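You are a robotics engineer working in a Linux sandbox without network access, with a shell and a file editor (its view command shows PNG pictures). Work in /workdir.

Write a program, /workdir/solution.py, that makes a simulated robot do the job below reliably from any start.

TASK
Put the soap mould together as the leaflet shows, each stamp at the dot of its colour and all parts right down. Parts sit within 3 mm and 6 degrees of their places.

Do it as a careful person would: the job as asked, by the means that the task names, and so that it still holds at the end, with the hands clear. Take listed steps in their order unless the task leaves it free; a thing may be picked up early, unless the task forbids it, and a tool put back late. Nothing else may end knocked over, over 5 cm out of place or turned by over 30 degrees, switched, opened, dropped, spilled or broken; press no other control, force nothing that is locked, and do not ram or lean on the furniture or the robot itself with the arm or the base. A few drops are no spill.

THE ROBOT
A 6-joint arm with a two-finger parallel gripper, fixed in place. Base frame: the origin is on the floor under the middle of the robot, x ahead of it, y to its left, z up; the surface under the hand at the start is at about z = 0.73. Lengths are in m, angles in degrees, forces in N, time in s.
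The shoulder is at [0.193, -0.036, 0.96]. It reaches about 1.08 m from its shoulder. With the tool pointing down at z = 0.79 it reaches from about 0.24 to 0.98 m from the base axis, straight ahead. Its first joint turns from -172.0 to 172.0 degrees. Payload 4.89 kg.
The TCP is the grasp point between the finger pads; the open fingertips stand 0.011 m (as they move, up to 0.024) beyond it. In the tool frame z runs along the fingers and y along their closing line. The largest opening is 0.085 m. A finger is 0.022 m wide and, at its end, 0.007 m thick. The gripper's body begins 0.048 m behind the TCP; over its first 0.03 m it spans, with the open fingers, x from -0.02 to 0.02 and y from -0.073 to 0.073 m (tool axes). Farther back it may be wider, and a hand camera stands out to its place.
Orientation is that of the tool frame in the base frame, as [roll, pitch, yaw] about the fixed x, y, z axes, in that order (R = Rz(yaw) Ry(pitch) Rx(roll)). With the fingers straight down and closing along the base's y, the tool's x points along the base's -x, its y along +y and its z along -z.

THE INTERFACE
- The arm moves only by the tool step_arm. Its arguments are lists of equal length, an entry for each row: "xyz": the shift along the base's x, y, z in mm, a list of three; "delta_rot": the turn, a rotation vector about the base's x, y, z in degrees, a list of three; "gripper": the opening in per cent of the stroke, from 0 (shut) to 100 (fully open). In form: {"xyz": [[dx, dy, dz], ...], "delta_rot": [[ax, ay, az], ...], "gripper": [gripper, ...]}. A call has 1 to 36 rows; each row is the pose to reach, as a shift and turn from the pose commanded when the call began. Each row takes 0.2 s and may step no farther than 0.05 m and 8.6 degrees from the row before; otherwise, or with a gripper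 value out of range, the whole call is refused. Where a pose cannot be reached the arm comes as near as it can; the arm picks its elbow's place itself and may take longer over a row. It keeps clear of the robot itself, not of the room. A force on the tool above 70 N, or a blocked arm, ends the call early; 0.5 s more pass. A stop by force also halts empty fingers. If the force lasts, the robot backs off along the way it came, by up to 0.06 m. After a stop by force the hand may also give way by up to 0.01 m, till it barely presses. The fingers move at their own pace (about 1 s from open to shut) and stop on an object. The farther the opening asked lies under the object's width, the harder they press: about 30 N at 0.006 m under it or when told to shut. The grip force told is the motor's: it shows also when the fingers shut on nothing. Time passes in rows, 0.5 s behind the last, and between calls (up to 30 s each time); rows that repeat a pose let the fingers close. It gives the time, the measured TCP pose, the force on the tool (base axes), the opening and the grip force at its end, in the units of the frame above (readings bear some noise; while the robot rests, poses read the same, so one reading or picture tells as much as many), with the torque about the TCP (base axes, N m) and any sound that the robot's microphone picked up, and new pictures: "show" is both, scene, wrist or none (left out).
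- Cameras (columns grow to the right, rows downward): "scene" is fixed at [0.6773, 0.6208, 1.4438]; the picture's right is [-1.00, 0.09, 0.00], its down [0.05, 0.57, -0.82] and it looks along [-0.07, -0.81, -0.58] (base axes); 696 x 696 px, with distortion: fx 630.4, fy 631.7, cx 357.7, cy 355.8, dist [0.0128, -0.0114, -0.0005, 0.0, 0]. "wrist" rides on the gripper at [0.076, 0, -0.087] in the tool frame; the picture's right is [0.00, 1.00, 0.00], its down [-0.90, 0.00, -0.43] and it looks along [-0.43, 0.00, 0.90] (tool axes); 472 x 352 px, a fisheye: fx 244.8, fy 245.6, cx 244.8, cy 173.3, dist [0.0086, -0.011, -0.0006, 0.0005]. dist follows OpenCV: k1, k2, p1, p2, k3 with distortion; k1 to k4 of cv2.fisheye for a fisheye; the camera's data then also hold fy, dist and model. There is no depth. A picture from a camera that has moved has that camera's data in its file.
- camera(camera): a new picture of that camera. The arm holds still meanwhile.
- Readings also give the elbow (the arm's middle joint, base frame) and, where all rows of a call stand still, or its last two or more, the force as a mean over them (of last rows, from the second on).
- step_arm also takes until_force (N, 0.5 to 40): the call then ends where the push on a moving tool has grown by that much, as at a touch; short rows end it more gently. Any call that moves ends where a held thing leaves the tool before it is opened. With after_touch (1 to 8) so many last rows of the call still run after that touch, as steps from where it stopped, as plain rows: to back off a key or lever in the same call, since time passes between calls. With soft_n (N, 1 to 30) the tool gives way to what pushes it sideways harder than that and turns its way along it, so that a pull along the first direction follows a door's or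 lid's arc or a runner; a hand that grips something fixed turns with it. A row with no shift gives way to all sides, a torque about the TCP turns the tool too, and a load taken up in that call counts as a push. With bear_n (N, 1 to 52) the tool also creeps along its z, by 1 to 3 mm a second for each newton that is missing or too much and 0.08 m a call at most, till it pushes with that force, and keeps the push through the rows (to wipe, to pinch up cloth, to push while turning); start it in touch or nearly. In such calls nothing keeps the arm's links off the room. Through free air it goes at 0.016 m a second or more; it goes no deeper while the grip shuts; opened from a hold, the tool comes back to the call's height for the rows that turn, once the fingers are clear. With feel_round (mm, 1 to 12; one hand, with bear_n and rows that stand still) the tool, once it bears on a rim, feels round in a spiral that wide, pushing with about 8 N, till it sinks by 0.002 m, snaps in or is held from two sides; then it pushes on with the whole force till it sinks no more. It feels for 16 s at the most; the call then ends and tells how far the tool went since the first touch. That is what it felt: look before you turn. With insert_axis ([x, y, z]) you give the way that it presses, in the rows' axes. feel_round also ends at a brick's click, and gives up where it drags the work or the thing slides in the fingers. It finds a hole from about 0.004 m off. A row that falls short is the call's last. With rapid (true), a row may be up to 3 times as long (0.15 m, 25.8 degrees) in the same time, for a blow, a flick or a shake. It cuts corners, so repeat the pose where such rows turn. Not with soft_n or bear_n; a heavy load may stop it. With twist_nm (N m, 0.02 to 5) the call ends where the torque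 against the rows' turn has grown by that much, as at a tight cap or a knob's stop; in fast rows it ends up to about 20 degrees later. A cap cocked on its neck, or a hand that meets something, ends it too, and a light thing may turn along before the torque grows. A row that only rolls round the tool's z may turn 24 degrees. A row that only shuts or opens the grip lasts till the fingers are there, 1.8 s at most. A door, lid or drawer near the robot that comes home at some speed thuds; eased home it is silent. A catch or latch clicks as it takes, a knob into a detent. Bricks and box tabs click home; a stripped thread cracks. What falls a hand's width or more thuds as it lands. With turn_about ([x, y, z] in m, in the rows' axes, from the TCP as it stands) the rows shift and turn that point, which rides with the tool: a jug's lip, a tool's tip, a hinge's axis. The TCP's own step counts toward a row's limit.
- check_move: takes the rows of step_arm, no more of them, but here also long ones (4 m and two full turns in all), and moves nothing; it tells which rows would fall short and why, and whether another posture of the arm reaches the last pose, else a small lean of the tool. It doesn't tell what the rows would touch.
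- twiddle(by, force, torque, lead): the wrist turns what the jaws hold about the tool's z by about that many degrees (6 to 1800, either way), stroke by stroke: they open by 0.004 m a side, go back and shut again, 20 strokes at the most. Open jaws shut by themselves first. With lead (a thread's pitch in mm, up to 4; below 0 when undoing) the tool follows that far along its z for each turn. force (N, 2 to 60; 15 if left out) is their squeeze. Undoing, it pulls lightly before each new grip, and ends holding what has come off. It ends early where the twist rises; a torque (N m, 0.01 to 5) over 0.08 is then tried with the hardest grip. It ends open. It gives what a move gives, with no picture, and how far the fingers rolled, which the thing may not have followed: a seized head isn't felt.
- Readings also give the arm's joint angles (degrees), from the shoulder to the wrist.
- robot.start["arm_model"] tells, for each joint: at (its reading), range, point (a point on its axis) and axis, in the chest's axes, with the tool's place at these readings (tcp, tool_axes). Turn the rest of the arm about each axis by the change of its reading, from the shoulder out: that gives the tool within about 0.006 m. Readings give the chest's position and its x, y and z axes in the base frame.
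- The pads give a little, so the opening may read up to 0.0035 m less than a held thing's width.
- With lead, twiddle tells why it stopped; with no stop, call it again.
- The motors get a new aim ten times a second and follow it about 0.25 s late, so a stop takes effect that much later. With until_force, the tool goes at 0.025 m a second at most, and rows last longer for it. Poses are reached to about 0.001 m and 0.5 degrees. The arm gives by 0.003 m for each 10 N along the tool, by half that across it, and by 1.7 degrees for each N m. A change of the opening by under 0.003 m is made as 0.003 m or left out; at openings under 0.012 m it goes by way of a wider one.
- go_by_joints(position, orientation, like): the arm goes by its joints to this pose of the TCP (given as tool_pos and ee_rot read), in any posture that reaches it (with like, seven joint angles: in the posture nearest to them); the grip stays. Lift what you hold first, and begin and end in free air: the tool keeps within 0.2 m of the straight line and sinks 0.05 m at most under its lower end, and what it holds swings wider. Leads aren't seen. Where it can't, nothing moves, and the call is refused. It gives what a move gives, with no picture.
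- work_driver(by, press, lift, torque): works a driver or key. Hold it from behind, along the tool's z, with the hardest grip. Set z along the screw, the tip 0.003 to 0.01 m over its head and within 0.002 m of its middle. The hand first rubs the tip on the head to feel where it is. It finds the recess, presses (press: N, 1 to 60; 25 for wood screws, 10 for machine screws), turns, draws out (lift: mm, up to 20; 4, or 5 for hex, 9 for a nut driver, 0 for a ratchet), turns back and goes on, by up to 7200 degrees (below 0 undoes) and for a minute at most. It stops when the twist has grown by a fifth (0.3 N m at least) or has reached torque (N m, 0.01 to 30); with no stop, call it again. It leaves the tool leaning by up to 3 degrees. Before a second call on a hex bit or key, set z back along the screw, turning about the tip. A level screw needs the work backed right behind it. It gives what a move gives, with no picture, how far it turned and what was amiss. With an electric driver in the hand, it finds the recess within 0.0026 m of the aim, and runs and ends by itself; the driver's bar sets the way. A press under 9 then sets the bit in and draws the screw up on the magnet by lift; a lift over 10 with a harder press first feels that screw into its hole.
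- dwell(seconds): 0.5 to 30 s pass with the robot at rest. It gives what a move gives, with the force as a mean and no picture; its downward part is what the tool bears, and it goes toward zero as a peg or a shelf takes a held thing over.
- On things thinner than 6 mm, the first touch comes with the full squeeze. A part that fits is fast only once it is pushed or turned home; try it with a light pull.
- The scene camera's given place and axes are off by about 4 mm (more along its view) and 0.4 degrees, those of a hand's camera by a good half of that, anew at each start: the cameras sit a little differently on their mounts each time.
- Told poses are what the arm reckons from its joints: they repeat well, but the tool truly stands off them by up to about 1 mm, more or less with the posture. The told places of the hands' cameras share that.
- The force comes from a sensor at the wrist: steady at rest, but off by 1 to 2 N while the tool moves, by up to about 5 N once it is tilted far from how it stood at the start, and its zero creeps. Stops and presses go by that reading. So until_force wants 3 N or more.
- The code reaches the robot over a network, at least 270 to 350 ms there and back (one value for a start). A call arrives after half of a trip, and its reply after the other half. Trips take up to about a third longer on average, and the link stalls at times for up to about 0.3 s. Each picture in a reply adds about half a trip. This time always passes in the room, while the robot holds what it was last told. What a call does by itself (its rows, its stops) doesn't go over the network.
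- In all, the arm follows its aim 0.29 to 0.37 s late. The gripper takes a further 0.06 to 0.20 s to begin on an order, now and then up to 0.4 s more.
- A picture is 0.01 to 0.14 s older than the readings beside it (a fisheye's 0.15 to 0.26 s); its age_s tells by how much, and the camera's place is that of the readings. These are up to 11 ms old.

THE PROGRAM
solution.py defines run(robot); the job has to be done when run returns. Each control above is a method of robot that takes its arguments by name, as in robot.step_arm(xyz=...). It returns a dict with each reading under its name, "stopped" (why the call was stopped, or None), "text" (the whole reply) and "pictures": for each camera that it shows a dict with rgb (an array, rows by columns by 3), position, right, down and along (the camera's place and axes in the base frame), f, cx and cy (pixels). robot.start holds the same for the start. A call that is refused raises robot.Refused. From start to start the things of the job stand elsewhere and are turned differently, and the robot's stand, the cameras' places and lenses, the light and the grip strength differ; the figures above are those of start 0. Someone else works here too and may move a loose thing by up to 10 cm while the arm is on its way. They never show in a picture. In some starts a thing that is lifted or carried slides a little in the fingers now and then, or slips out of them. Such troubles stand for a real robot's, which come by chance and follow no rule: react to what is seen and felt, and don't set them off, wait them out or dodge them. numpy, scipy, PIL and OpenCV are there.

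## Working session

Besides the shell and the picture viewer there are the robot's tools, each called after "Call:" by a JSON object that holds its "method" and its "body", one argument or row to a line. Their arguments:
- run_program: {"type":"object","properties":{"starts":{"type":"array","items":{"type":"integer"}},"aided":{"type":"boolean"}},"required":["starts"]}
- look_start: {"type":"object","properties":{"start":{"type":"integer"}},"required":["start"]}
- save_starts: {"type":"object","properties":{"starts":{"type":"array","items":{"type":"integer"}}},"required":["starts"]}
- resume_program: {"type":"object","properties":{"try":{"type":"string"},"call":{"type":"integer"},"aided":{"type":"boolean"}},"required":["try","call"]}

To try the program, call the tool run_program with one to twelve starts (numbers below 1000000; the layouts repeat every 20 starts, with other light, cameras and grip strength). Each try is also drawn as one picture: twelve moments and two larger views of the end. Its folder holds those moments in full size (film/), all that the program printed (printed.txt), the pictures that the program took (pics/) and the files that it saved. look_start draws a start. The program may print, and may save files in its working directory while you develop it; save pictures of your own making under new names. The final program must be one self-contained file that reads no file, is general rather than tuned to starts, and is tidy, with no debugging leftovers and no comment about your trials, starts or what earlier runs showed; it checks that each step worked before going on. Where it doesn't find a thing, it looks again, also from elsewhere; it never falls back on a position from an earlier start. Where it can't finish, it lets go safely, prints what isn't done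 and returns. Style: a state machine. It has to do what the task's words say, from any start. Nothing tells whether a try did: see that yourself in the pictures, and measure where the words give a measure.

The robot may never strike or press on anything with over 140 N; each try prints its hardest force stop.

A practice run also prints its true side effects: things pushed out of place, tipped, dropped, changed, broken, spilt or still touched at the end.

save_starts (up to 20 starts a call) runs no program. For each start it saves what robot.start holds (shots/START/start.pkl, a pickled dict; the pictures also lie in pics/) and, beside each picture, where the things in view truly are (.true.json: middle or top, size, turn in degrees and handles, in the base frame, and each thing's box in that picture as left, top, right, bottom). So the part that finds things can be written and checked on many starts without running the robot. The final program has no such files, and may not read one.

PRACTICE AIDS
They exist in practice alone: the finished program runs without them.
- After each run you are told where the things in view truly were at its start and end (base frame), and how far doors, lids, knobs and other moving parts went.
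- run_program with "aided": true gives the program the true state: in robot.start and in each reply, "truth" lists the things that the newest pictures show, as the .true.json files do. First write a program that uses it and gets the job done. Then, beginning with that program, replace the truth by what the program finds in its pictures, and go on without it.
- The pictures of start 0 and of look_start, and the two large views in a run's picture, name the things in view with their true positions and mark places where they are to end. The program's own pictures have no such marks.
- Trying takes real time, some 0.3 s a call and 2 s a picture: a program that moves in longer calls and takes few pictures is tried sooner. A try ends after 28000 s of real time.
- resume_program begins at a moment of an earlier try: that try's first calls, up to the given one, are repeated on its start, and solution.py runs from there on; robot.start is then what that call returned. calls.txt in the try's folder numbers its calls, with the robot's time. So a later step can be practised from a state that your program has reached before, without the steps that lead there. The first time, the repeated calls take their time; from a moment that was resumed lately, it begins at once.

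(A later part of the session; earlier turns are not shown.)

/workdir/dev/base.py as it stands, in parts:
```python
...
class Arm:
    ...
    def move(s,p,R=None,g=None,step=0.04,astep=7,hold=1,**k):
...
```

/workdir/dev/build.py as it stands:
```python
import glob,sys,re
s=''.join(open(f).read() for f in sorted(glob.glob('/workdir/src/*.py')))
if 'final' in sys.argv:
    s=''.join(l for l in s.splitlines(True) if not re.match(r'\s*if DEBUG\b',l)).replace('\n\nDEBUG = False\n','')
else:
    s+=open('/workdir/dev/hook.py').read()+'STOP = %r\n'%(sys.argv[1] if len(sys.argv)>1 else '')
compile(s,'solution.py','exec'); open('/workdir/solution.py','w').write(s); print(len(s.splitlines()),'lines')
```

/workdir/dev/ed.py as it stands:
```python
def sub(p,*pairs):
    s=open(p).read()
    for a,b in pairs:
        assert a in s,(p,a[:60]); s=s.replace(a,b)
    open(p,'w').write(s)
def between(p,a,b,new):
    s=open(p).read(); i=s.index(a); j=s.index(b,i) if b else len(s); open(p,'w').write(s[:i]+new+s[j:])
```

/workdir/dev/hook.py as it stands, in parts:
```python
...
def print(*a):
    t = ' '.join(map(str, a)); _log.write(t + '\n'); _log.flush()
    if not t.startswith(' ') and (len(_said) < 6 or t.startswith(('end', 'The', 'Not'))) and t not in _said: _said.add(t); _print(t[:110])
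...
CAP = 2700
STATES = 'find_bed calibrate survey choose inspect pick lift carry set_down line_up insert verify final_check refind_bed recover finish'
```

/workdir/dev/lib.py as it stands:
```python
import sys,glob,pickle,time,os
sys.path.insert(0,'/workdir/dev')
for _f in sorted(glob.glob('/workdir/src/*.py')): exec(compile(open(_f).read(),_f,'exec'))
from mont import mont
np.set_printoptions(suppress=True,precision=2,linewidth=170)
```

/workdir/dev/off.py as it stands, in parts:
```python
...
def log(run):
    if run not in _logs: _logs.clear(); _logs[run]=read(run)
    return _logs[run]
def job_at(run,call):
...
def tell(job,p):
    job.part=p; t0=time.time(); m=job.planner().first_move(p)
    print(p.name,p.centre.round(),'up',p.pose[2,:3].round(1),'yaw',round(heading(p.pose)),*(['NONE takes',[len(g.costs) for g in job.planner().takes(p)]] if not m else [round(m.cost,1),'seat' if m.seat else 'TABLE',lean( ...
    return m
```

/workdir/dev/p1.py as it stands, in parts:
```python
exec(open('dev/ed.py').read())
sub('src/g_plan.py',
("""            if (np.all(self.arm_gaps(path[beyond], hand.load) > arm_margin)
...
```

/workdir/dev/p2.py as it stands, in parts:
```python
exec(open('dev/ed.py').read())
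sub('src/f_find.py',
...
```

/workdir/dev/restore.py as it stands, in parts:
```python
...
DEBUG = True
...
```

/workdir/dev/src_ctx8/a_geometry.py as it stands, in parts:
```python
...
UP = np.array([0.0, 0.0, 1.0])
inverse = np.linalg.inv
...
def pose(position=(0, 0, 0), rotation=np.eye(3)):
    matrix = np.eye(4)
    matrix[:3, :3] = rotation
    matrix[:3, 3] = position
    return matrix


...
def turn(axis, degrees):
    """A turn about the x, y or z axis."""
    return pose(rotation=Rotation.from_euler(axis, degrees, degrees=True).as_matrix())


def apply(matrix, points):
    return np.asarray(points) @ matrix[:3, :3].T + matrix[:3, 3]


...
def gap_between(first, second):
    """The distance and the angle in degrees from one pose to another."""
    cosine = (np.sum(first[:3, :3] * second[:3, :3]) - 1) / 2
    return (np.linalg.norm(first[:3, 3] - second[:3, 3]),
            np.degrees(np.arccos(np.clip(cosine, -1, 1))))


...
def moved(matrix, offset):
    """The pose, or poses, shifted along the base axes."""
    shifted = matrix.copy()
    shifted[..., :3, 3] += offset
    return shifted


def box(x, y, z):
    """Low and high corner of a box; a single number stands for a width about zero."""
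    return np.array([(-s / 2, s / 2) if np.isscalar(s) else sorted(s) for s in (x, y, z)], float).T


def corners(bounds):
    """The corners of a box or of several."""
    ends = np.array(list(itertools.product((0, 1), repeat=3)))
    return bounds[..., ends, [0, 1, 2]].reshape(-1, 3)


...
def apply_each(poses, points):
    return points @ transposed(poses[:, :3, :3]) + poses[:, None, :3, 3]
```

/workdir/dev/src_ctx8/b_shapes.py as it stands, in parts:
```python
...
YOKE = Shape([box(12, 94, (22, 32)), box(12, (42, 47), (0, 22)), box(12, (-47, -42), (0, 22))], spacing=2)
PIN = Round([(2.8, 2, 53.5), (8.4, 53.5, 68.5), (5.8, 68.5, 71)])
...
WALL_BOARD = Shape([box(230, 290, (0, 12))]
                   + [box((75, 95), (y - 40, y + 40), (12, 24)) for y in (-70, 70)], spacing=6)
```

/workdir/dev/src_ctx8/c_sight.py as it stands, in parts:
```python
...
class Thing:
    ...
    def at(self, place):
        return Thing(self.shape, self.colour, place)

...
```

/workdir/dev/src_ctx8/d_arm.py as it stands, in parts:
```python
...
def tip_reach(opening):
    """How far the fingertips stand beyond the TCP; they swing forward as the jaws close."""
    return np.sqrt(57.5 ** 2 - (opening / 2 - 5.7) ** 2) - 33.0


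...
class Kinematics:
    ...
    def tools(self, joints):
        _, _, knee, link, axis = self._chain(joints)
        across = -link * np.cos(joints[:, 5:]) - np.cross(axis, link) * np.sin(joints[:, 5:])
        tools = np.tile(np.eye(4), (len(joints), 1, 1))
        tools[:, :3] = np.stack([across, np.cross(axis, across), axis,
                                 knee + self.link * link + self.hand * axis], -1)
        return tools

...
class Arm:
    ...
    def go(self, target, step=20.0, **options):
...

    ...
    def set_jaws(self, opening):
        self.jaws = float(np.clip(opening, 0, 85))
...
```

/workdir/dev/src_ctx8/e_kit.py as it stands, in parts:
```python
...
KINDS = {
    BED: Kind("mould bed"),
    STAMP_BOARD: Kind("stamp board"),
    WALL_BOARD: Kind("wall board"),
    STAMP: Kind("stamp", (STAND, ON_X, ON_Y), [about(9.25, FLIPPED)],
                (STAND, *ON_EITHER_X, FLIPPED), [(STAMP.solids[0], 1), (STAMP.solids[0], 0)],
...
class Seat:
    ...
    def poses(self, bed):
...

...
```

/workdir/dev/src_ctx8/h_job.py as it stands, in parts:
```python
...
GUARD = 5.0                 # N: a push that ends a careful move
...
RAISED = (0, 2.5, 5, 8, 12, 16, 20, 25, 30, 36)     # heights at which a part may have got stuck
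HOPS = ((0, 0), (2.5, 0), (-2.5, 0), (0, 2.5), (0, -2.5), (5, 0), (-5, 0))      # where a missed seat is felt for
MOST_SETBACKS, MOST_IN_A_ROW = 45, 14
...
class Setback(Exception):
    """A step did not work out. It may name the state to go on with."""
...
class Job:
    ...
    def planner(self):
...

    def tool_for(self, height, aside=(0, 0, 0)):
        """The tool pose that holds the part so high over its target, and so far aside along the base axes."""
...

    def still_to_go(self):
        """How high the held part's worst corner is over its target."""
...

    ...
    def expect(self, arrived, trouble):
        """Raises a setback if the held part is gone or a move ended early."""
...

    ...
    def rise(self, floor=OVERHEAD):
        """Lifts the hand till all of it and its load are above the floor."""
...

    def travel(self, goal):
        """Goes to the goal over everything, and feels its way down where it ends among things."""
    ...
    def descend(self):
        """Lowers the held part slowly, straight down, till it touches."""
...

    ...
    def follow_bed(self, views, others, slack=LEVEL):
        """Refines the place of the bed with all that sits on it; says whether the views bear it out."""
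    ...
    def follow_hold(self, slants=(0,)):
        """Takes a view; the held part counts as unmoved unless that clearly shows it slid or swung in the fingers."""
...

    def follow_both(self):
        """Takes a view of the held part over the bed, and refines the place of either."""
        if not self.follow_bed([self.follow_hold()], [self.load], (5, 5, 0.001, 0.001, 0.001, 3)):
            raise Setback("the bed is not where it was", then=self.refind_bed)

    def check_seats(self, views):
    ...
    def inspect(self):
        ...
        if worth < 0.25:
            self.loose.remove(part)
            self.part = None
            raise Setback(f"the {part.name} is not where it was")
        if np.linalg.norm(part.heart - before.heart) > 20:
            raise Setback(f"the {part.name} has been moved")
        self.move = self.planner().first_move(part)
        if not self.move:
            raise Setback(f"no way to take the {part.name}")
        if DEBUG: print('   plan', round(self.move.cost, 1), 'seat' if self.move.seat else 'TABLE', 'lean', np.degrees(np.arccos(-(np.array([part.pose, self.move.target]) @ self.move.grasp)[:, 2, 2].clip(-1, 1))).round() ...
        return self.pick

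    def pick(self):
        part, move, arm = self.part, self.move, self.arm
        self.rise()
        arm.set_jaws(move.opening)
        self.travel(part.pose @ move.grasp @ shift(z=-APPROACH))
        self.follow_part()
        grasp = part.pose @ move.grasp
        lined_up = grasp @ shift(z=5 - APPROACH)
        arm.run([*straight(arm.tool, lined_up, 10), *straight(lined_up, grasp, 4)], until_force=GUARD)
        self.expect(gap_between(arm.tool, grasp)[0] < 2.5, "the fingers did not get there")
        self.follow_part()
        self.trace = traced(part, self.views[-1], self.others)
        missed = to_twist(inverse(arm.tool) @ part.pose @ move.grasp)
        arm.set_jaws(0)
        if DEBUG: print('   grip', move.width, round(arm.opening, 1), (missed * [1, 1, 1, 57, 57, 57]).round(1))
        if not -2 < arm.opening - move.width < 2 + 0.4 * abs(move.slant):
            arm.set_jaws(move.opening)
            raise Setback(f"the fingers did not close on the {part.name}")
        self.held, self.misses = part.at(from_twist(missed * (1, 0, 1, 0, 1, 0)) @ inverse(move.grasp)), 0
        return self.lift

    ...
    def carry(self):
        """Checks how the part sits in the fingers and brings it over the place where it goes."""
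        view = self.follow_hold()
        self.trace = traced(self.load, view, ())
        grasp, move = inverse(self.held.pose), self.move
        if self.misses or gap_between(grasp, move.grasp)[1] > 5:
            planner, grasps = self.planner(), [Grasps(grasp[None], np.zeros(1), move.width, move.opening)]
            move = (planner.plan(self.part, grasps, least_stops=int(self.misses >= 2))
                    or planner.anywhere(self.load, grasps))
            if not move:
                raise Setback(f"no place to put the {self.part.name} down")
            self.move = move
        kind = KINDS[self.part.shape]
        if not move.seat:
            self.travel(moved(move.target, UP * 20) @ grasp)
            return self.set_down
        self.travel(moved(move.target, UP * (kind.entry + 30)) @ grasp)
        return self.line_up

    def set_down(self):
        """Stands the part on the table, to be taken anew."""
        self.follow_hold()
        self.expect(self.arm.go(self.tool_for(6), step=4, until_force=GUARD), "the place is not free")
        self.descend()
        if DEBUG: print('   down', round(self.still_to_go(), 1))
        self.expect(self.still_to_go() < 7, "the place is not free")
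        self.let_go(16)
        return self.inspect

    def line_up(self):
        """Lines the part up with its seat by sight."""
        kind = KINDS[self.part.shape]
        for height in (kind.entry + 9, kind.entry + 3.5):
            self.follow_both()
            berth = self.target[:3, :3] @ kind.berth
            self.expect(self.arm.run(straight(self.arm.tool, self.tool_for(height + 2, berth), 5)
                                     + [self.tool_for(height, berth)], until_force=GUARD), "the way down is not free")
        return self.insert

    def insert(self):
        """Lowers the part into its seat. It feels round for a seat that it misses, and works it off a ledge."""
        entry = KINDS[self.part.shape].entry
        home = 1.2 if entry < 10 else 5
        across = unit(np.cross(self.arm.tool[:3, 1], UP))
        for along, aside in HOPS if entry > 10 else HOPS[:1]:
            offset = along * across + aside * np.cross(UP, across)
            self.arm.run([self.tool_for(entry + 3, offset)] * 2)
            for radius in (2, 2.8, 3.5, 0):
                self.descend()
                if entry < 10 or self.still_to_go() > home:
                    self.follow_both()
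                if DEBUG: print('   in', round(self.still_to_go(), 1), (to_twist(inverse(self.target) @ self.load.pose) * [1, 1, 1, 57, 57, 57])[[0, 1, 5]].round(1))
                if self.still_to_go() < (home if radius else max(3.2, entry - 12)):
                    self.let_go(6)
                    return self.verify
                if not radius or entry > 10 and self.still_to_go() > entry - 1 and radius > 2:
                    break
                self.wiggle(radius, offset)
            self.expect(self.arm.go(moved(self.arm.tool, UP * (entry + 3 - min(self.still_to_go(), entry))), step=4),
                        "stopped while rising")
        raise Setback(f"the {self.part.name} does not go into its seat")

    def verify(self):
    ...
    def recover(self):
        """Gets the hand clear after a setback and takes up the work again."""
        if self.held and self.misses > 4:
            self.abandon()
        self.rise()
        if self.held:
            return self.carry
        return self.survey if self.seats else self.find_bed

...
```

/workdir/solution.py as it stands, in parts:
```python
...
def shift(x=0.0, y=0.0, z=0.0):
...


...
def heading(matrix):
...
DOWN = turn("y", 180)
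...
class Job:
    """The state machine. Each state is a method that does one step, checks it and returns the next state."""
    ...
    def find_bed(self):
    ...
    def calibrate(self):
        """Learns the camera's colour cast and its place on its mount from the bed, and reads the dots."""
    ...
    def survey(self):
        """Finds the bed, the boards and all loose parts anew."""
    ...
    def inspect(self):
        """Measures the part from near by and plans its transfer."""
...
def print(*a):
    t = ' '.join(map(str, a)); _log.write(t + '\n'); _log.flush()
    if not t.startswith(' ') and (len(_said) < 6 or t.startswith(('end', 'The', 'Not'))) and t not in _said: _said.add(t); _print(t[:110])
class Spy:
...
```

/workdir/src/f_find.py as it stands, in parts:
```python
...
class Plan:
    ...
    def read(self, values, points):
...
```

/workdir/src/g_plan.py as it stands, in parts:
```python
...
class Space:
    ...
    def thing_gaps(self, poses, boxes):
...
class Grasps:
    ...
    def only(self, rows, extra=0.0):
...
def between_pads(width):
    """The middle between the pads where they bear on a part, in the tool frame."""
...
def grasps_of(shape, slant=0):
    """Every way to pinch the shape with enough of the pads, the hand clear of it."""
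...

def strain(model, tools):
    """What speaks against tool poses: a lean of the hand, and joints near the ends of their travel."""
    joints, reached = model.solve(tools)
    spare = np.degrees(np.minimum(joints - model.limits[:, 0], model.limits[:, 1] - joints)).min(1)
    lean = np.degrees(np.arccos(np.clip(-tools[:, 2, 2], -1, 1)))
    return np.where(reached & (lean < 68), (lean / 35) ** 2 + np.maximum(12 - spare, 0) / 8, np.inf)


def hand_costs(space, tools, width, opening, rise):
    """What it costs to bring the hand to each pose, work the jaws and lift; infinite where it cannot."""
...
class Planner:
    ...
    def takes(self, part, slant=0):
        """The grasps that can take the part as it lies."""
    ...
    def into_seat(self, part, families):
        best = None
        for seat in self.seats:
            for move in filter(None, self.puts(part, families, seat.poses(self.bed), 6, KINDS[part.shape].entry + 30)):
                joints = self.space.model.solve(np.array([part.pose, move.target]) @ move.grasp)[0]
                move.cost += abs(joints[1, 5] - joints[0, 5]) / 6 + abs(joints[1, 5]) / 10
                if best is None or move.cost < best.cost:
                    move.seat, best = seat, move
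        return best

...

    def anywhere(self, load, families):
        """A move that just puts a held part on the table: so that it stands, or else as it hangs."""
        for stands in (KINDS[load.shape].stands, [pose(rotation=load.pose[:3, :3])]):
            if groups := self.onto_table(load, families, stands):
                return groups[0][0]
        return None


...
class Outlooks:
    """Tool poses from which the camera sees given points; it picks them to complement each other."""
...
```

```bash
cd /workdir; cat > dev/t_hops.py <<'EOF'
import glob,sys,re
for d in sorted(sum([glob.glob(f'runs/{r}_start*') for r in sys.argv[1:]],[])):
    L=open(d+'/log.txt').read().splitlines(); i=0
    for i,l in enumerate(L):
        if l.startswith(' > insert'):
            seq=[]; j=i+1
            while j<len(L) and not L[j].startswith(' >'):
                if L[j].startswith('   in '): seq.append(L[j].split()[1])
                elif L[j].startswith('   HELD'): seq.append('H')
                elif not L[j].startswith(' '): seq.append('!'+L[j][8:40])
                j+=1
            nxt=L[j].split()[1] if j<len(L) else 'END'
            k=j+1; bad=''
            while nxt=='verify' and k<len(L) and not L[k].startswith(' >'):
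                if not L[k].startswith(' '): bad='BAD'
                k+=1
            name=' '.join(l.split()[10:])
            if (len([s for s in seq if s!='H'])>2 or bad or nxt!='verify'): print(d[5:],l.split()[3],name,' '.join(seq),'->',nxt,bad)
EOF
python3 dev/t_hops.py 014 015 016 | grep -v stamp | cut -c1-220
```

```text
014_start20 185 long wall 2.0 1.8 2.3 1.9 -> verify 
014_start22 306 pin 54.8 16.1 1.0 -> verify 
014_start22 453 divider 39.1 9.4 1.7 -> verify 
014_start23 333 pin 53.7 54.2 54.4 54.0 54.4 54.0 54.1 54.1 53.8 53.5 34.0 31.6 30.3 27.1 -> verify 
014_start24 335 long wall 3.1 1.4 1.4 1.2 -> verify 
014_start24 630 yoke H 24.9 !row 1 steps farther than a row c -> recover 
014_start25 219 long wall 2.9 1.9 0.6 -> verify 
014_start25 253 pin H 52.6 29.9 7.3 4.2 -> verify BAD
014_start26 233 long wall 5.5 3.5 3.1 3.0 -> verify 
014_start28 186 long wall 2.9 2.6 0.0 -> verify 
014_start29 666 divider 45.4 46.0 45.1 45.6 46.7 47.5 47.4 47.4 47.4 47.7 47.6 46.3 47.9 48.1 !the divider does not go into its -> recover 
014_start29 790 divider 30.8 31.7 32.1 32.5 32.5 31.9 32.4 32.1 34.4 32.7 33.0 33.1 32.5 32.8 33.7 34.2 35.6 35.7 35.2 35.5 33.1 32.9 32.8 32.6 35.5 35.8 35.2 35.5 !the divider does not go into its -> recover 
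014_start29 888 divider 33.4 32.9 32.3 30.9 30.3 30.7 31.0 29.3 31.5 31.2 30.5 30.4 32.6 30.8 32.2 32.9 35.6 34.0 33.9 33.4 28.6 28.7 28.6 27.1 -> verify 
014_start29 991 divider H 40.4 0.3 -> verify BAD
015_start31 181 long wall 3.9 H 2.4 H 2.2 H 3.3 !the long wall does not go into i -> recover 
015_start31 202 long wall H 4.1 H 3.5 H 4.9 H 3.3 !the long wall does not go into i -> recover 
015_start31 337 long wall H 8.6 H 8.7 H 3.1 1.4 -> verify 
015_start33 185 long wall 2.6 H 6.5 H 1.9 -0.1 -> verify 
015_start35 522 divider 30.5 H 34.7 4.8 -> verify BAD
015_start35 661 divider 44.6 44.6 44.3 41.6 43.8 37.7 33.0 30.6 31.3 29.7 29.6 28.6 29.4 27.8 26.0 H 30.0 1.5 -> verify 
015_start35 744 divider H 37.7 24.3 H 19.9 H 20.1 -> verify BAD
015_start35 782 divider 11.6 9.4 9.0 9.1 -> verify BAD
015_start37 304 long wall H 5.6 H 7.5 H 3.9 H 3.5 !the long wall does not go into i -> recover 
015_start37 325 long wall 4.5 1.6 1.1 -> verify 
015_start37 363 long wall 3.7 H 3.0 0.0 -> verify 
015_start37 526 short wall 3.3 -> verify BAD
015_start37 555 short wall 38.7 35.3 31.2 H 35.4 H 39.1 H -1.1 -> verify BAD
015_start38 278 long wall H 3.5 1.4 -0.1 -> verify 
015_start38 619 divider 24.9 24.6 24.2 23.7 -> verify 
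015_start49 333 long wall 4.7 1.2 H 1.1 -> verify 
015_start49 519 short wall 0.4 -> verify BAD
016_start53 224 long wall 7.4 3.6 3.1 2.9 -> verify 
016_start53 387 long wall 1.7 H 1.5 H 1.7 H 1.5 -> verify 
016_start58 550 short wall 39.0 37.5 36.0 H !the bed is not where it was -> refind_bed 
016_start58 573 short wall 35.3 34.4 H 32.6 32.3 31.1 30.4 H 29.5 28.9 29.8 29.1 29.1 28.0 28.1 26.8 26.1 25.7 -> verify BAD
016_start59 600 divider 0.1 -> verify BAD
016_start63 548 long wall 4.3 1.6 0.8 -> verify 
016_start63 851 divider 0.1 -> verify BAD
016_start69 660 divider 12.2 12.0 11.8 12.1 -> verify 
```

```bash
cd /workdir; cat > dev/t_grips.py <<'EOF'
exec(open('dev/logs.py').read())
rows=[]
for d in sorted(glob.glob('runs/01[56]_start*')):
    if not glob.glob(d+'/log*.pkl'): continue
    L=read(d[5:]); T=open(d+'/log.txt').read().splitlines()
    for i,l in enumerate(T):
        if l.startswith(' > insert'):
            n=int(l.split()[3]); name=' '.join(l.split()[10:]); seq=[]; j=i+1
            if n+1>=len(L)-1: continue
            while j<len(T) and not T[j].startswith(' >'):
                if T[j].startswith('   in '): seq.append(float(T[j].split()[1]))
                j+=1
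            snap=L[n+1][3]; G=inverse(snap['held']); w=snap['move'][1]; pad=(G@between_pads(w))[:3,3]
            rows.append((name,d[5:],n,round(np.degrees(np.arccos(np.clip(-G[2,2],-1,1)))),w,pad.round(),seq[:4]))
pickle.dump(rows,open('dev/grips.pkl','wb'))
import collections
for kind in ('short wall','divider','yoke','pin','long wall'):
    c=collections.defaultdict(list)
    for r in rows:
        if r[0]==kind: c[(round(r[3]/15)*15,r[4],int(round(np.hypot(*r[5][:2])/6)*6))].append(len(r[6]))
    for k in sorted(c): print(kind,'lean,width,off',k,c[k])
EOF
python3 dev/t_grips.py
```

```text
short wall lean,width,off (0, np.float64(12.0), 0) [1, 1, 1, 1, 2, 1, 4, 1, 1, 1, 1, 1, 1, 1, 1, 1, 1, 1, 1, 1, 1, 1, 1, 1, 2, 1, 1, 1, 1]
short wall lean,width,off (0, np.float64(12.0), 6) [1, 1, 1]
short wall lean,width,off (30, np.float64(12.0), 0) [3, 4]
short wall lean,width,off (30, np.float64(12.0), 12) [1]
divider lean,width,off (0, np.float64(4.0), 0) [1, 1, 1, 1, 1, 1, 4, 4, 4, 1, 1, 1, 1, 1, 1, 1, 1, 1, 1, 1, 1, 1, 1, 1, 1, 1, 1, 1, 1, 1, 1, 1, 1, 1, 1, 1, 1, 1, 1, 4, 1, 1]
divider lean,width,off (15, np.float64(4.0), 0) [3, 4, 2, 2]
yoke lean,width,off (0, np.float64(12.0), 0) [1, 1, 1, 1, 2, 1, 1, 1, 1, 1, 1, 1, 1, 1, 1, 1, 1, 1, 1, 1, 1, 1, 1, 1]
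yoke lean,width,off (0, np.float64(12.0), 12) [1, 1]
pin lean,width,off (0, np.float64(16.8), 0) [1, 1, 1, 1, 1, 1, 1, 1, 1, 1, 1, 1, 2, 1, 2, 2, 2, 1, 1, 1, 1, 1, 1, 1, 1, 1, 1, 1, 1, 1, 1, 1, 1, 1, 1, 1, 1, 1, 1, 1, 1, 1, 1, 1, 1, 1, 1, 1, 1, 1, 1, 1, 1, 1, 1, 1, 1, 1, 1, 1, 1, 1, 1, 1, 1, 1, 1, 1, 1]
long wall lean,width,off (0, np.float64(16.0), 0) [4, 4, 2, 2, 4, 2, 4, 3, 3, 2, 2, 2, 1, 2, 4, 2, 2, 2, 2, 2, 2, 2, 2]
long wall lean,width,off (15, np.float64(16.0), 0) [2, 3, 2, 3, 2, 1]
long wall lean,width,off (15, np.float64(16.0), 30) [2, 2, 2]
long wall lean,width,off (30, np.float64(16.0), 6) [2, 2, 2, 4, 3, 2]
long wall lean,width,off (30, np.float64(16.0), 24) [4]
```

```bash
cd /workdir; cat > dev/p3.py <<'EOF'
exec(open('dev/ed.py').read())
sub('src/h_job.py',
('''        """Takes a view of the held part over the bed, and refines the place of either."""
        if not self.follow_bed([self.follow_hold()], [self.load], (5, 5, 0.001, 0.001, 0.001, 3)):
            raise Setback("the bed is not where it was", then=self.refind_bed)
''','''        """Takes a view of the held part over the bed and refines the place of either; says if the bed is there."""
        return self.follow_bed([self.follow_hold()], [self.load], (5, 5, 0.001, 0.001, 0.001, 3))
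'''),
('''            self.follow_both()
            berth =''','''            if not self.follow_both():
                raise Setback("the bed is not where it was", then=self.refind_bed)
            berth ='''),
('''            self.travel(moved(move.target, UP * 20) @ grasp)
''','''            self.travel(moved(move.target, UP * (20 + 10 * self.misses)) @ grasp)
'''),
('''        self.expect(self.arm.go(self.tool_for(6), step=4, until_force=GUARD), "the place is not free")
        self.descend()
        if DEBUG: print('   down', round(self.still_to_go(), 1))
        self.expect(self.still_to_go() < 7, "the place is not free")
''','''        if self.arm.go(self.tool_for(6), step=4, until_force=GUARD):
            self.descend()
        if DEBUG: print('   down', round(self.still_to_go(), 1))
        self.expect(self.still_to_go() < 7 + 10 * self.misses, "the place is not free")
'''),
('''        entry = KINDS[self.part.shape].entry
        home = 1.2 if entry < 10 else 5
''','''        entry, pin = KINDS[self.part.shape].entry, self.part.shape is PIN
        home = 1.2 if entry < 10 else 5
'''),
('HOPS if entry > 10 else HOPS[:1]','HOPS if pin else HOPS[:1]'),
('if not radius or entry > 10 and self.still_to_go()','if not radius or pin and self.still_to_go()'),
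('''        raise Setback(f"the {self.part.name} does not go into its seat")
''','''        self.misses += 1        # so that it is put down and gripped anew
        raise Setback(f"the {self.part.name} does not go into its seat")
'''),
('self.held and self.misses > 4','self.held and self.misses > 3'),
('# where a missed seat is felt for',"# where a pin's hole is felt for"),
('It feels round for a seat that it misses, and works it off a ledge.','It works it off a ledge, and feels round for a hole that it misses.'),
)
sub('src/g_plan.py',
('''        best = None
        for seat in self.seats:
''','''        best, entry = None, KINDS[part.shape].entry
        if entry > 10:      # what goes in deep is best held from straight above
            families = [grasps.only(slice(None), lean_of(grasps.tools) / 9) for grasps in families]
        for seat in self.seats:
'''),
('seat.poses(self.bed), 6, KINDS[part.shape].entry + 30)','seat.poses(self.bed), 6, entry + 30)'),
('''def strain(model, tools):''','''def lean_of(tools):
    return np.degrees(np.arccos(np.clip(-tools[:, 2, 2], -1, 1)))


def strain(model, tools):'''),
('''    lean = np.degrees(np.arccos(np.clip(-tools[:, 2, 2], -1, 1)))
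    return np.where''','''    lean = lean_of(tools)
    return np.where'''),
)
EOF
python3 dev/p3.py; python3 dev/build.py; cat dev/exp.sh dev/restore.py; cat > dev/t_59.py <<'EOF'
exec(open('dev/off.py').read())
run='016_start59'; L=log(run); job=job_at(run,len(L)-4)
y=[t for t in job.loose if t.shape is YOKE][0]
b=[t for t in job.boards if t.shape is WALL_BOARD][0]
print((inverse(b.pose)@y.pose).round(2))
tell(job,y)
KINDS[YOKE].grips=list(KINDS[YOKE].grips)+[(box(12,(42,47),(0,32)),2),(box(12,(-47,-42),(0,32)),2)]
grasps_of.cache_clear()
tell(job,y)
KINDS[YOKE].grips=list(KINDS[YOKE].grips)+[(YOKE.solids[1],1),(YOKE.solids[2],1)]
grasps_of.cache_clear()
tell(job,y)
EOF
python3 dev/t_59.py; grep -n "yoke" runs/016_start59/log.txt | grep -v "^[0-9]*:    " | head -40
```

```text
2221 lines
#!/bin/bash
cat /workdir/src/*.py /workdir/dev/restore.py /workdir/dev/$1 > /workdir/solution.py; python3 -m py_compile /workdir/solution.py


import pickle, time, traceback
DEBUG = True
np.set_printoptions(suppress=True, precision=2, linewidth=170)
BYNAME = {k.name: s for s, k in KINDS.items()}
def read_log(run):
    import glob; L = []
    for fn in sorted(glob.glob(f'/workdir/runs/{run}/log*.pkl'), key=lambda s: (len(s), s)):
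        f = open(fn, 'rb')
        while True:
            try: L.append(pickle.load(f))
            except Exception: break
    return L
def restore(robot, run, call):
    L = read_log(run); snap = L[call + 1][3]
    class R:
        start = L[0]; Refused = robot.Refused
        def step_arm(s, **k): s.last = robot.step_arm(**k); return s.last
        def camera(s, **k): s.pic = robot.camera(**k); return s.pic
    job = Job(R()); job.arm._read([c for c in L[1:call + 1] if c[0] == 'step_arm'][-1][2])
    job.arm.jaws = [c for c in L[1:call + 1] if c[0] == 'step_arm'][-1][1]['gripper'][-1] * .85
    job.camera.mount = snap['mount']; job.camera.balance(snap['grey'])
    job.table = Table.__new__(Table); job.table.__dict__ = pickle.load(open(f'/workdir/runs/{run}/table.pkl', 'rb')); job.frame = job.table.frame
    T = [Thing(BYNAME[n], c, P) for n, c, P, _ in snap['things']]; job.bed = T[0]
    k = min(i for i, t in enumerate(T) if t.colour == 'board')
    job.boards = [t for t in T if t.colour == 'board']; job.loose = [t for t in T[k:] if t.colour != 'board']
    last = [t for t in L[-2][3]['things'] if t[0] == 'stamp']
    B = L[-2][3]['things'][0][2]
    job.seats = leaflet([t[1] for t in sorted(last, key=lambda t: (inverse(B) @ t[2])[0, 3])])
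    for t in T[1:k]: min((s for s in job.seats if t.is_a(s.shape, s.colour)), key=lambda s: s.misfit(t, job.bed)[0]).part = t
    job.part = next((t for t, r in zip(T, snap['things']) if r[3]), None)
    if snap['held'] is not None: job.held = job.part.at(snap['held'])
    return job
[[ -0.03  -0.02   1.    83.03]
 [  0.01  -1.    -0.02 -68.56]
 [  1.     0.01   0.03  18.08]
 [  0.     0.     0.     1.  ]]
yoke [ 815. -107.  749.] up [1. 0. 0.] yaw 22 NONE takes [] 2.8s
yoke [ 815. -107.  749.] up [1. 0. 0.] yaw 22 35.4 TABLE 59 30 grasp at [18. 63. 16.] w 32.0 slant 0 to [ 290. -604.  777.] [0. 1. 0.] 45.1s
yoke [ 815. -107.  749.] up [1. 0. 0.] yaw 22 35.4 TABLE 59 30 grasp at [18. 63. 16.] w 32.0 slant 0 to [ 290. -604.  777.] [0. 1. 0.] 59.4s
416: > inspect call 679 pic 232 t 1476 cpu 155 yoke
419: > pick call 683 pic 234 t 1510 cpu 155 yoke
423: > lift call 690 pic 236 t 1523 cpu 155 yoke
424:lift: the yoke slipped out of the fingers
425: > recover call 693 pic 236 t 1528 cpu 155 yoke
426: > survey call 693 pic 236 t 1528 cpu 155 yoke
434: > inspect call 718 pic 248 t 1575 cpu 202 yoke
437: > pick call 722 pic 250 t 1615 cpu 225 yoke
441: > lift call 730 pic 252 t 1654 cpu 226 yoke
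442: > carry call 732 pic 252 t 1658 cpu 226 yoke
443: > set_down call 735 pic 253 t 1669 cpu 226 yoke
445: > inspect call 740 pic 254 t 1678 cpu 226 yoke
450: > pick call 750 pic 258 t 1693 cpu 230 yoke
454: > lift call 757 pic 260 t 1712 cpu 231 yoke
455: > carry call 759 pic 260 t 1716 cpu 231 yoke
456: > set_down call 762 pic 261 t 1725 cpu 231 yoke
458: > inspect call 767 pic 262 t 1734 cpu 231 yoke
461: > pick call 773 pic 264 t 1743 cpu 232 yoke
465: > lift call 781 pic 266 t 1763 cpu 232 yoke
466: > carry call 783 pic 266 t 1766 cpu 232 yoke
467: > line_up call 785 pic 267 t 1772 cpu 232 yoke
470: > insert call 789 pic 269 t 1778 cpu 234 yoke
472: > verify call 793 pic 269 t 1789 cpu 234 yoke
477: > inspect call 799 pic 272 t 1798 cpu 249 yoke
479:inspect: no way to take the yoke
480: > recover call 803 pic 274 t 1822 cpu 250 yoke
481: > survey call 803 pic 274 t 1822 cpu 250 yoke
487: > inspect call 827 pic 286 t 1863 cpu 256 yoke
489:inspect: no way to take the yoke
490: > recover call 831 pic 288 t 1876 cpu 257 yoke
491: > survey call 831 pic 288 t 1876 cpu 257 yoke
496: > inspect call 855 pic 300 t 1921 cpu 264 yoke
498:inspect: no way to take the yoke
499: > recover call 859 pic 302 t 1934 cpu 265 yoke
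500: > survey call 859 pic 302 t 1934 cpu 265 yoke
505: > inspect call 883 pic 314 t 1976 cpu 272 yoke
507:inspect: no way to take the yoke
508: > recover call 887 pic 316 t 1990 cpu 273 yoke
509: > survey call 887 pic 316 t 1990 cpu 273 yoke
514: > inspect call 911 pic 328 t 2028 cpu 280 yoke
```

```bash
cd /workdir; sed -n 412,480p runs/016_start59/log.txt | cut -c1-150; python3 - <<'EOF'
exec(open('dev/logs.py').read())
for r in ('016_start59','015_start39','015_start49','016_start69'):
    L=read(r)
    seen=set()
    for n in range(1,len(L)-1):
        for t in L[n][2].get('truth',[]):
            if 'yoke' in t['name'] and L[n][3]['held'] is None:
                k=(tuple(t['centre']),t['yaw'],t['tilt'])
                if k not in seen: seen.add(k); print(r,n,k,t['foot_top_z'])
EOF
```

```text
   bed 0.68 [-0.5 -0.1  0. ]
   sits 0.82 [ 0.16 -0.    0.54] rival 0.84 [ 0.54 -0.07  0.73] col 0.89
 > choose call 679 pic 232 t 1476 cpu 128 
   costs [ 2.7 24. ]
 > inspect call 679 pic 232 t 1476 cpu 155 yoke
   inspect 0.65 [825. -96. 756.] [-0. -0.  1.]
   plan 2.7 seat lean [0. 0.] 
 > pick call 683 pic 234 t 1510 cpu 155 yoke
   near [0.38 0.99]
   near [0.72 0.99]
   grip 12.0 12.1 [-0.5  0.3 -0.2  0.2 -0.  -0.3]
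 > lift call 690 pic 236 t 1523 cpu 155 yoke
lift: the yoke slipped out of the fingers
 > recover call 693 pic 236 t 1528 cpu 155 yoke
 > survey call 693 pic 236 t 1528 cpu 155 yoke
   bed 0.71 [ 0.3  0.1 -0. ]
    yoke yellow 363 0.83 credit 0.7 fresh 0.9 [ 814.57 -106.82  748.61] [1.   0.01 0.01] 5
    yoke yellow 363 0.84 credit 0.7 fresh 0.9 [ 814.57 -106.82  748.6 ] [-1.   -0.01  0.01] 5
    yoke yellow 363 0.81 credit 0.7 fresh 0.9 [ 814.58 -106.83  748.59] [1.   0.01 0.01] 5
   found 2 17
 > choose call 718 pic 248 t 1575 cpu 161 
   costs [23. 34.]
 > inspect call 718 pic 248 t 1575 cpu 202 yoke
   inspect 0.52 [1014. -240.  735.] [-1. -0.  0.]
   plan 22.3 TABLE lean [45. 45.] 
 > pick call 722 pic 250 t 1615 cpu 225 yoke
   near [0.45 0.97]
   near [0.51 1.  ]
   grip 10.0 10.0 [ 0.3  0.1 -0.9  0.  -0.   0.1]
 > lift call 730 pic 252 t 1654 cpu 226 yoke
 > carry call 732 pic 252 t 1658 cpu 226 yoke
 > set_down call 735 pic 253 t 1669 cpu 226 yoke
   down 0.3
 > inspect call 740 pic 254 t 1678 cpu 226 yoke
   POOR 0.42
    yoke yellow 213 0.61 credit 0.51 fresh 0.6 [ 290.73 -580.32  776.55] [-0.    1.   -0.01] 4
   inspect 0.52 [ 291. -580.  777.] [ 0. -1. -0.]
   plan 10.6 TABLE lean [30. 60.] 
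 > pick call 750 pic 258 t 1693 cpu 230 yoke
   near [0.34 1.  ]
   near [0.79 0.98]
   grip 12.0 12.1 [-0.5  0.   0.3 -0.2 -0.1 -0.3]
 > lift call 757 pic 260 t 1712 cpu 231 yoke
 > carry call 759 pic 260 t 1716 cpu 231 yoke
 > set_down call 762 pic 261 t 1725 cpu 231 yoke
   down -0.2
 > inspect call 767 pic 262 t 1734 cpu 231 yoke
   inspect 0.61 [ 659. -212.  746.] [-0.  0.  1.]
   plan 3.1 seat lean [0. 0.] 
 > pick call 773 pic 264 t 1743 cpu 232 yoke
   near [0.6  0.97]
   near [0.65 0.96]
   grip 12.0 12.1 [-0.3 -0.  -0.2  0.2  0.1  0.1]
 > lift call 781 pic 266 t 1763 cpu 232 yoke
 > carry call 783 pic 266 t 1766 cpu 232 yoke
 > line_up call 785 pic 267 t 1772 cpu 232 yoke
   bed 0.69 [-0.1  1.  -0.2]
   bed 0.69 [ 0.1 -0.2  0.1]
 > insert call 789 pic 269 t 1778 cpu 234 yoke
   in 0.7 [0.5 0.7 0.1]
 > verify call 793 pic 269 t 1789 cpu 234 yoke
   bed 0.68 [-0.2 -0.1 -0. ]
   sits 0.7 [ 0.39 -0.    0.3 ] rival 0.75 [ 0.68 -0.47  0.37] col 0.96
 > choose call 799 pic 272 t 1798 cpu 235 
   costs [33.6]
 > inspect call 799 pic 272 t 1798 cpu 249 yoke
   inspect 0.68 [ 815. -106.  747.] [ 1.  0. -0.]
inspect: no way to take the yoke
 > recover call 803 pic 274 t 1822 cpu 250 yoke
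016_start59 1 ((0.825, -0.096, 0.758), -137.0, 0) [0.742, 0.774]
016_start59 1 ((1.014, -0.24, 0.736), -34.0, 90) [0.73, 0.742]
016_start59 690 ((0.825, -0.096, 0.758), -138.0, 0) [0.742, 0.774]
016_start59 693 ((0.815, -0.106, 0.748), -122.0, 90) [0.742, 0.754]
016_start59 730 ((1.014, -0.24, 0.736), 38.0, 90) [0.73, 0.742]
016_start59 739 ((0.291, -0.58, 0.777), 45.0, 90) [0.73, 0.824]
016_start59 766 ((0.66, -0.211, 0.746), 105.0, 0) [0.73, 0.762]
016_start59 792 ((0.664, -0.397, 0.786), 45.0, 0) [0.77, 0.802]
015_start39 1 ((0.825, -0.096, 0.758), -137.0, 0) [0.742, 0.774]
015_start39 1 ((1.014, -0.24, 0.736), -34.0, 90) [0.73, 0.742]
015_start39 545 ((0.825, -0.096, 0.758), -137.0, 1) [0.742, 0.774]
015_start39 556 ((0.806, -0.255, 0.786), -135.0, 0) [0.77, 0.802]
015_start39 576 ((1.013, -0.239, 0.736), -39.0, 90) [0.73, 0.742]
015_start39 585 ((0.232, -0.596, 0.777), 45.0, 90) [0.73, 0.824]
015_start49 1 ((0.645, -0.229, 0.746), 34.0, 0) [0.73, 0.762]
015_start49 1 ((0.936, -0.311, 0.736), 61.0, 90) [0.73, 0.742]
015_start49 655 ((0.772, -0.284, 0.786), 46.0, 0) [0.77, 0.802]
015_start49 673 ((0.936, -0.311, 0.736), -103.0, 90) [0.73, 0.742]
015_start49 689 ((0.597, -0.221, 0.736), -72.0, 90) [0.73, 0.742]
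015_start49 704 ((0.597, -0.221, 0.736), -104.0, 90) [0.73, 0.742]
015_start49 713 ((0.597, -0.219, 0.777), 79.0, 90) [0.73, 0.824]
015_start49 728 ((0.597, -0.22, 0.777), 79.0, 90) [0.73, 0.824]
015_start49 737 ((0.597, -0.221, 0.746), 108.0, 0) [0.73, 0.762]
015_start49 752 ((0.596, -0.219, 0.746), 109.0, 7) [0.73, 0.763]
015_start49 763 ((0.635, -0.43, 0.786), -133.0, 0) [0.77, 0.802]
016_start69 1 ((0.645, -0.229, 0.746), 34.0, 0) [0.73, 0.762]
016_start69 1 ((0.936, -0.311, 0.736), 61.0, 90) [0.73, 0.742]
016_start69 761 ((0.645, -0.229, 0.746), 34.0, 1) [0.73, 0.762]
016_start69 772 ((0.771, -0.285, 0.786), 47.0, 0) [0.77, 0.802]
016_start69 791 ((0.936, -0.31, 0.736), 104.0, 90) [0.73, 0.742]
016_start69 800 ((0.564, -0.287, 0.777), -72.0, 90) [0.73, 0.824]
016_start69 823 ((0.564, -0.286, 0.746), -102.0, 0) [0.73, 0.762]
016_start69 849 ((0.771, -0.285, 0.786), 46.0, 0) [0.77, 0.802]
016_start69 849 ((0.634, -0.43, 0.786), -134.0, 0) [0.77, 0.802]
```

```bash
cd /workdir; sed -n 1,97p src/a_geometry.py | sed -n 1,100p; cat dev/exp1.py | head -40
```

```text
"""Puts the soap mould together as its leaflet shows.

The hand camera is calibrated on the mould bed. Every thing is found by its colour and then
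placed exactly by fitting the edges of its shape. A state machine takes the parts in the
leaflet's order, turns over or fetches those that cannot be taken as they lie, lines each one up
with its seat by sight, lowers it under a force guard and checks it before going on.

Lengths are in mm. A pose is a 4 x 4 matrix.
"""
import contextlib
import copy
import functools
import itertools
from dataclasses import dataclass, replace

import cv2
import numpy as np
from scipy import ndimage
from scipy.spatial import cKDTree
from scipy.spatial.transform import Rotation

UP = np.array([0.0, 0.0, 1.0])
inverse = np.linalg.inv


# ---------------------------------------------------------------- poses

def pose(position=(0, 0, 0), rotation=np.eye(3)):
    matrix = np.eye(4)
    matrix[:3, :3] = rotation
    matrix[:3, 3] = position
    return matrix


def shift(x=0.0, y=0.0, z=0.0):
    return pose((x, y, z))


def turn(axis, degrees):
    """A turn about the x, y or z axis."""
    return pose(rotation=Rotation.from_euler(axis, degrees, degrees=True).as_matrix())


def apply(matrix, points):
    return np.asarray(points) @ matrix[:3, :3].T + matrix[:3, 3]


def from_twist(twist):
    """The pose of a shift and a rotation vector."""
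    return pose(twist[:3], cv2.Rodrigues(np.array(twist[3:], float))[0])


def to_twist(matrix):
    return np.r_[matrix[:3, 3], Rotation.from_matrix(matrix[:3, :3]).as_rotvec()]


def gap_between(first, second):
    """The distance and the angle in degrees from one pose to another."""
    cosine = (np.sum(first[:3, :3] * second[:3, :3]) - 1) / 2
    return (np.linalg.norm(first[:3, 3] - second[:3, 3]),
            np.degrees(np.arccos(np.clip(cosine, -1, 1))))


def heading(matrix):
    return np.degrees(np.arctan2(matrix[1, 0], matrix[0, 0]))


def unit(vectors):
    return vectors / (np.linalg.norm(vectors, axis=-1, keepdims=True) + 1e-12)


def moved(matrix, offset):
    """The pose, or poses, shifted along the base axes."""
    shifted = matrix.copy()
    shifted[..., :3, 3] += offset
    return shifted


def box(x, y, z):
    """Low and high corner of a box; a single number stands for a width about zero."""
    return np.array([(-s / 2, s / 2) if np.isscalar(s) else sorted(s) for s in (x, y, z)], float).T


def corners(bounds):
    """The corners of a box or of several."""
    ends = np.array(list(itertools.product((0, 1), repeat=3)))
    return bounds[..., ends, [0, 1, 2]].reshape(-1, 3)


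def transposed(matrices):
    return matrices.swapaxes(-1, -2)


def apply_each(poses, points):
    return points @ transposed(poses[:, :3, :3]) + poses[:, None, :3, 3]


def run(robot):
    job = restore(robot, '012_start0', 320); arm = job.arm; R = job.robot
    out = open('log.txt', 'w')
    def say(*a): out.write(' '.join(map(str, a)) + '\n'); out.flush()
    seat = min((s for s in job.seats if s.shape is LONG_WALL), key=lambda s: s.misfit(job.load, job.bed)[0])
    def look():
        p = R.camera(camera='wrist')['pictures']['wrist']; v = View(p, arm.tool, arm.opening, job.camera); arm.tool = v.told @ inverse(job.eye); return v
    v = look(); trace = traced(job.load, v, ())
    def track():
        v = look(); t = Thing(trace, 'wood', job.load.pose); pads = arm.tool @ shift(z=18)
        align([t], [v], (), (8, 5, 3, 2, 1.5, 1.5), (3, .3, 3, .3, 3, .3), pads)
        d = to_twist(inverse(pads) @ t.pose @ inverse(job.load.pose) @ pads) * [1, 1, 1, 57, 57, 57]
        job.held.pose = inverse(arm.tool) @ t.pose
        tr = min((t for t in R.pic['truth'] if 'long' in t['name']), key=lambda t: np.linalg.norm(np.array(t['centre']) * 1000 - job.load.centre))
        return v, f'slid {d[[0, 2, 4]]} sh {edge_share(t, [v], ())[0]:.2f} true z {tr["foot_top_z"]}'
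    def state(tag):
        tg = seat.nearest(job.load, job.bed); Rm = tg[:3, :3]
        say('  ', tag, to_twist(inverse(tg) @ job.load.pose) * [1, 1, 1, 57, 57, 57], 'F', np.array(R.last['ft_force']) @ Rm, 'M', np.array(R.last['moment']) @ Rm, (arm.stopped or '')[:14], R.last['clock'])
    def at(x, y, z, yaw=0): return seat.nearest(job.load, job.bed) @ shift(x, y, z) @ turn('z', yaw) @ inverse(job.held.pose)
    def wiggle(r, yaw, turns):
        c = arm.tool; Rm = seat.nearest(job.load, job.bed)[:3, :3]; n = 8 * turns
        return np.array([moved(c @ turn('z', yaw * np.sin(a * .5)), Rm @ [r * np.sin(a), r * np.cos(a), 0] * min(1, (i + 1) / 4, (n - 1 - i) / 2)) for i, a in enumerate(np.arange(n) * np.pi / 4)])
    arm.go(at(0, -2, 16), step=3)
    for how, x, y in (('own', 0, 0), ('own', 0, -1.2), ('own', 1.2, 0), ('own', -1.2, 0), ('bear', 0, -1.2), ('bear', 1.2, 0), ('soft', 0, -1.2), ('soft', 1.2, 0), ('feel', 0, -1.2), ('feel', 1.2, 0)):
        say(how, x, y)
        arm.go(at(x, -2, 8), step=3, until_force=5); v, s = track(); job.follow_bed([v], [job.load], (5, 5, .001, .001, .001, 3))
        arm.go(at(x, y, 7), step=1); state('over')
        arm.go(at(x, y, -2), step=.8, until_force=4); state('touch'); say('     ', track()[1]); state('true')
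        if how == 'own':
            for k in range(2):
                arm._step(moved(wiggle(1.2, .4, 2), -UP * 1.7)); state('wig'); 
        if how == 'bear': arm._step(wiggle(1.2, .4, 3), bear_n=6); state('bear')
        if how == 'soft': arm._step(np.array([arm.tool] * 16), bear_n=6, soft_n=1.5); state('soft')
        if how == 'feel': arm.feel_in(2, 7); state('feel')
        say('     ', track()[1]); state('end')
        arm.go(moved(arm.tool, UP * 9), step=3); arm.go(at(0, -2, 16), step=3)
    arm.go(at(0, -2, 8), step=3, until_force=5); arm.go(at(0, 0, 7), step=1); arm.go(at(0, 0, -1), step=.8, until_force=4)
    for op in (12, 8, 4, 0.5, 30, 0, 30, 2, 30, 8):
        arm.set_jaws(op); say('jaws', op, R.last['opening'], R.last['gripper_force'])
```

```bash
cd /workdir; cat > dev/p4.py <<'EOF'
exec(open('dev/ed.py').read())
sub('src/g_plan.py',
('''    def anywhere(self, load, families):''','''    def drag(self, part):
        """A pose of the shut fingers on top of the part, and a free way to slide it to where it can be gripped."""
        space, table, skin = self.space, self.space.table, apply(part.pose, part.shape.skin)
        top = skin[skin[:, 2] > skin[:, 2].max() - 1.5]
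        tips = apply_each(Outlooks.LEANS, corners(box(18, 10, (tip_reach(0),) * 2)))
        first = tips[..., 2:] < tips[..., 2:].min(1, keepdims=True) + 0.5
        spot = top[np.linalg.norm(top - part.centre, axis=1).argmin()]
        tools = moved(Outlooks.LEANS, spot - np.sum(tips * first, 1) / first.sum(1))
        best, least = None, np.inf
        for bearing in range(0, 360, 30):
            ways = np.linspace(0, 30, 7)[:, None] * turn("z", bearing)[:3, 0]
            gaps = space.thing_gaps(np.array([moved(part.pose, way + UP * 2) for way in ways]), part.shape.solids)
            if gaps.min() < min(gaps[0], 0) - 0.5 or table.read(table.inside, spot + ways[-1]) < 50:
                continue
            costs = sum(hand_costs(space, moved(tools, way), 0, 0, 20) for way in ways[::3])
            after = [grasps.costs.min() for grasps in self.takes(part.at(moved(part.pose, ways[-1])))]
            if (cost := costs.min() + min(after, default=30 + self.random.random())) < least:
                best, least = (tools[costs.argmin()], ways[-1]), cost
        return best

    def anywhere(self, load, families):'''))
sub('src/h_job.py',
('''            raise Setback(f"no way to take the {part.name}")
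''','''            raise Setback(f"no way to take the {part.name} as it lies", then=self.drag)
'''),
('''    def pick(self):
''','''    def drag(self):
        """Slides a part that cannot be gripped out into the open, under the shut fingers."""
        plan, arm = self.planner().drag(self.part), self.arm
        if not plan:
            raise Setback(f"no way to slide the {self.part.name}")
        tool, way = plan
        self.rise()
        arm.set_jaws(0)
        self.travel(moved(tool, UP * 15))
        arm.go(moved(tool, -UP * 4), step=1, until_force=GUARD)
        self.expect(arm.stopped and gap_between(arm.tool, tool)[0] < 6, "the fingers did not land on the part")
        arm.go(moved(arm.tool, way), step=2, bear_n=GUARD)
        self.part.pose = moved(self.part.pose, way)
        self.rise()
        return self.inspect

    def pick(self):
'''))
sub('dev/hook.py',('inspect pick','inspect drag pick'))
EOF
python3 dev/p4.py; python3 dev/build.py; cat > dev/t_59.py <<'EOF'
exec(open('dev/off.py').read())
run='016_start59'; L=log(run); job=job_at(run,len(L)-4)
y=[t for t in job.loose if t.shape is YOKE][0]; job.part=y
b=[t for t in job.boards if t.shape is WALL_BOARD][0]
t0=time.time(); tool,way=job.planner().drag(y); print(time.time()-t0)
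print(inverse(y.pose)@tool, way@y.pose[:3,:3])
y.pose=moved(y.pose,way); tell(job,y)
EOF
python3 dev/t_59.py; tail -5 runs/016_start59/calls.txt; grep -n "^80[0-4]" runs/016_start59/calls.txt | cut -c1-200;  sed -n 800,806p runs/016_start59/calls.txt | cut -c1-200
```

```text
2257 lines
0.4606039524078369
[[-0.18 -0.12 -0.98 31.9 ]
 [-0.18 -0.97  0.15  0.93]
 [-0.97  0.21  0.15 27.65]
 [ 0.    0.    0.    1.  ]] [-0.98  5.96 29.39]
yoke [ 789. -122.  749.] up [1. 0. 0.] yaw 22 18.6 TABLE 31 60 grasp at [19.  7. 27.] w 10.0 slant 0 to [ 263. -588.  777.] [ 0. -1.  0.] 33.7s
1167 2633.8 s step_arm
1168 2634.1 s camera
1169 2637.5 s step_arm
1170 2637.9 s camera
1171 2640.8 s step_arm
800:800 1818.2 s step_arm
801:801 1818.5 s camera
802:802 1822.0 s step_arm
803:803 1822.3 s camera
804:804 1827.5 s step_arm
800 1818.2 s step_arm
801 1818.5 s camera
802 1822.0 s step_arm
803 1822.3 s camera
804 1827.5 s step_arm
805 1827.8 s camera
806 1830.2 s step_arm
```

```bash
cd /workdir; python3 - <<'EOF'
exec(open('dev/ed.py').read())
sub('src/g_plan.py',('''        spot = top[np.linalg.norm(top - part.centre, axis=1).argmin()]
''','''        nearest = top[np.linalg.norm(top - part.centre, axis=1).argmin()]
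        spot = top[np.linalg.norm(top - nearest, axis=1) < 10].mean(0)
'''))
EOF
python3 dev/t_59.py | head -6; cat > dev/exp2.py <<'EOF'
def run(robot):
    spy = Spy(robot); job = spy.job = Job(spy); spy.state = 'exp'; arm = job.arm
    try:
        job.find_bed(); job.calibrate(); job.survey()
        job.open_seats = lambda part=None: [s for s in job.seats if s.shape is YOKE]
        b = [t for t in job.boards if t.shape is WALL_BOARD][0]
        y = min((t for t in job.loose if t.shape is YOKE), key=lambda t: abs(apply(inverse(b.pose), t.centre)[0] - 85) + abs(abs(apply(inverse(b.pose), t.centre)[1]) - 70))
        print('yoke', apply(inverse(b.pose), y.centre), y.pose[2, :3])
        job.part = y; job.inspect(); job.rise(); arm.set_jaws(0)
        way = b.pose[:3, 0]; top = apply(y.pose, (0, 0, 29))
        tools = moved(np.array([turn('z', heading(b.pose) + a) @ DOWN @ shift(z=-tip_reach(0)) for a in (90, 270)]), top - way * 22)
        tool = tools[strain(arm.model, tools).argmin()]
        job.travel(tool); arm.go(moved(tool, way * 26), step=2); job.rise()
        job.survey()
        y = min((t for t in job.loose if t.shape is YOKE), key=lambda t: np.linalg.norm(t.centre - top)); job.part = y
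        print('yoke', apply(inverse(b.pose), y.centre), y.pose[2, :3])
        for k in range(2):
            try: job.inspect()
            except Setback as e: print(e)
            print('before', y.centre, 'call', spy.n); c = y.centre
            job.drag(); print('planned', y.centre - c, 'call', spy.n)
            try: job.inspect()
            except Setback as e: print(e)
            print('after', y.centre - c)
    except Exception: print(traceback.format_exc()[-300:])
    pickle.dump(('end', {}, {}, {}), spy.f); spy.f.close()
EOF
python3 dev/build.py; cat dev/exp2.py >> solution.py; sed -i 's/len(_said) < 6/len(_said) < 16/' solution.py; tail -45 solution.py | head -12
```

```text
0.45195508003234863
[[-0.    0.03 -1.   30.25]
 [ 0.98 -0.2  -0.01 -1.7 ]
 [-0.2  -0.98 -0.03 27.24]
 [ 0.    0.    0.    1.  ]] [-0.98  5.96 29.39]
yoke [ 789. -122.  749.] up [1. 0. 0.] yaw 22 18.6 TABLE 31 60 grasp at [19.  7. 27.] w 10.0 slant 0 to [ 263. -588.  777.] [ 0. -1.  0.] 32.2s
2258 lines
def run(robot):
    spy = Spy(robot); job = spy.job = Job(spy)
    def wrap(name):
        f = getattr(job, name)
        def g():
            spy.state = name
            if name == STOP or spy.clock > CAP: raise SystemExit
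            print(' >', name, 'call', spy.n, 'pic', spy.pics, 't', round(spy.clock), 'cpu', round(time.process_time()), job.part.name if job.part else '')
            return f()
        g.__name__ = name; setattr(job, name, g)
    for name in STATES.split(): wrap(name)
    try: job.run()
```

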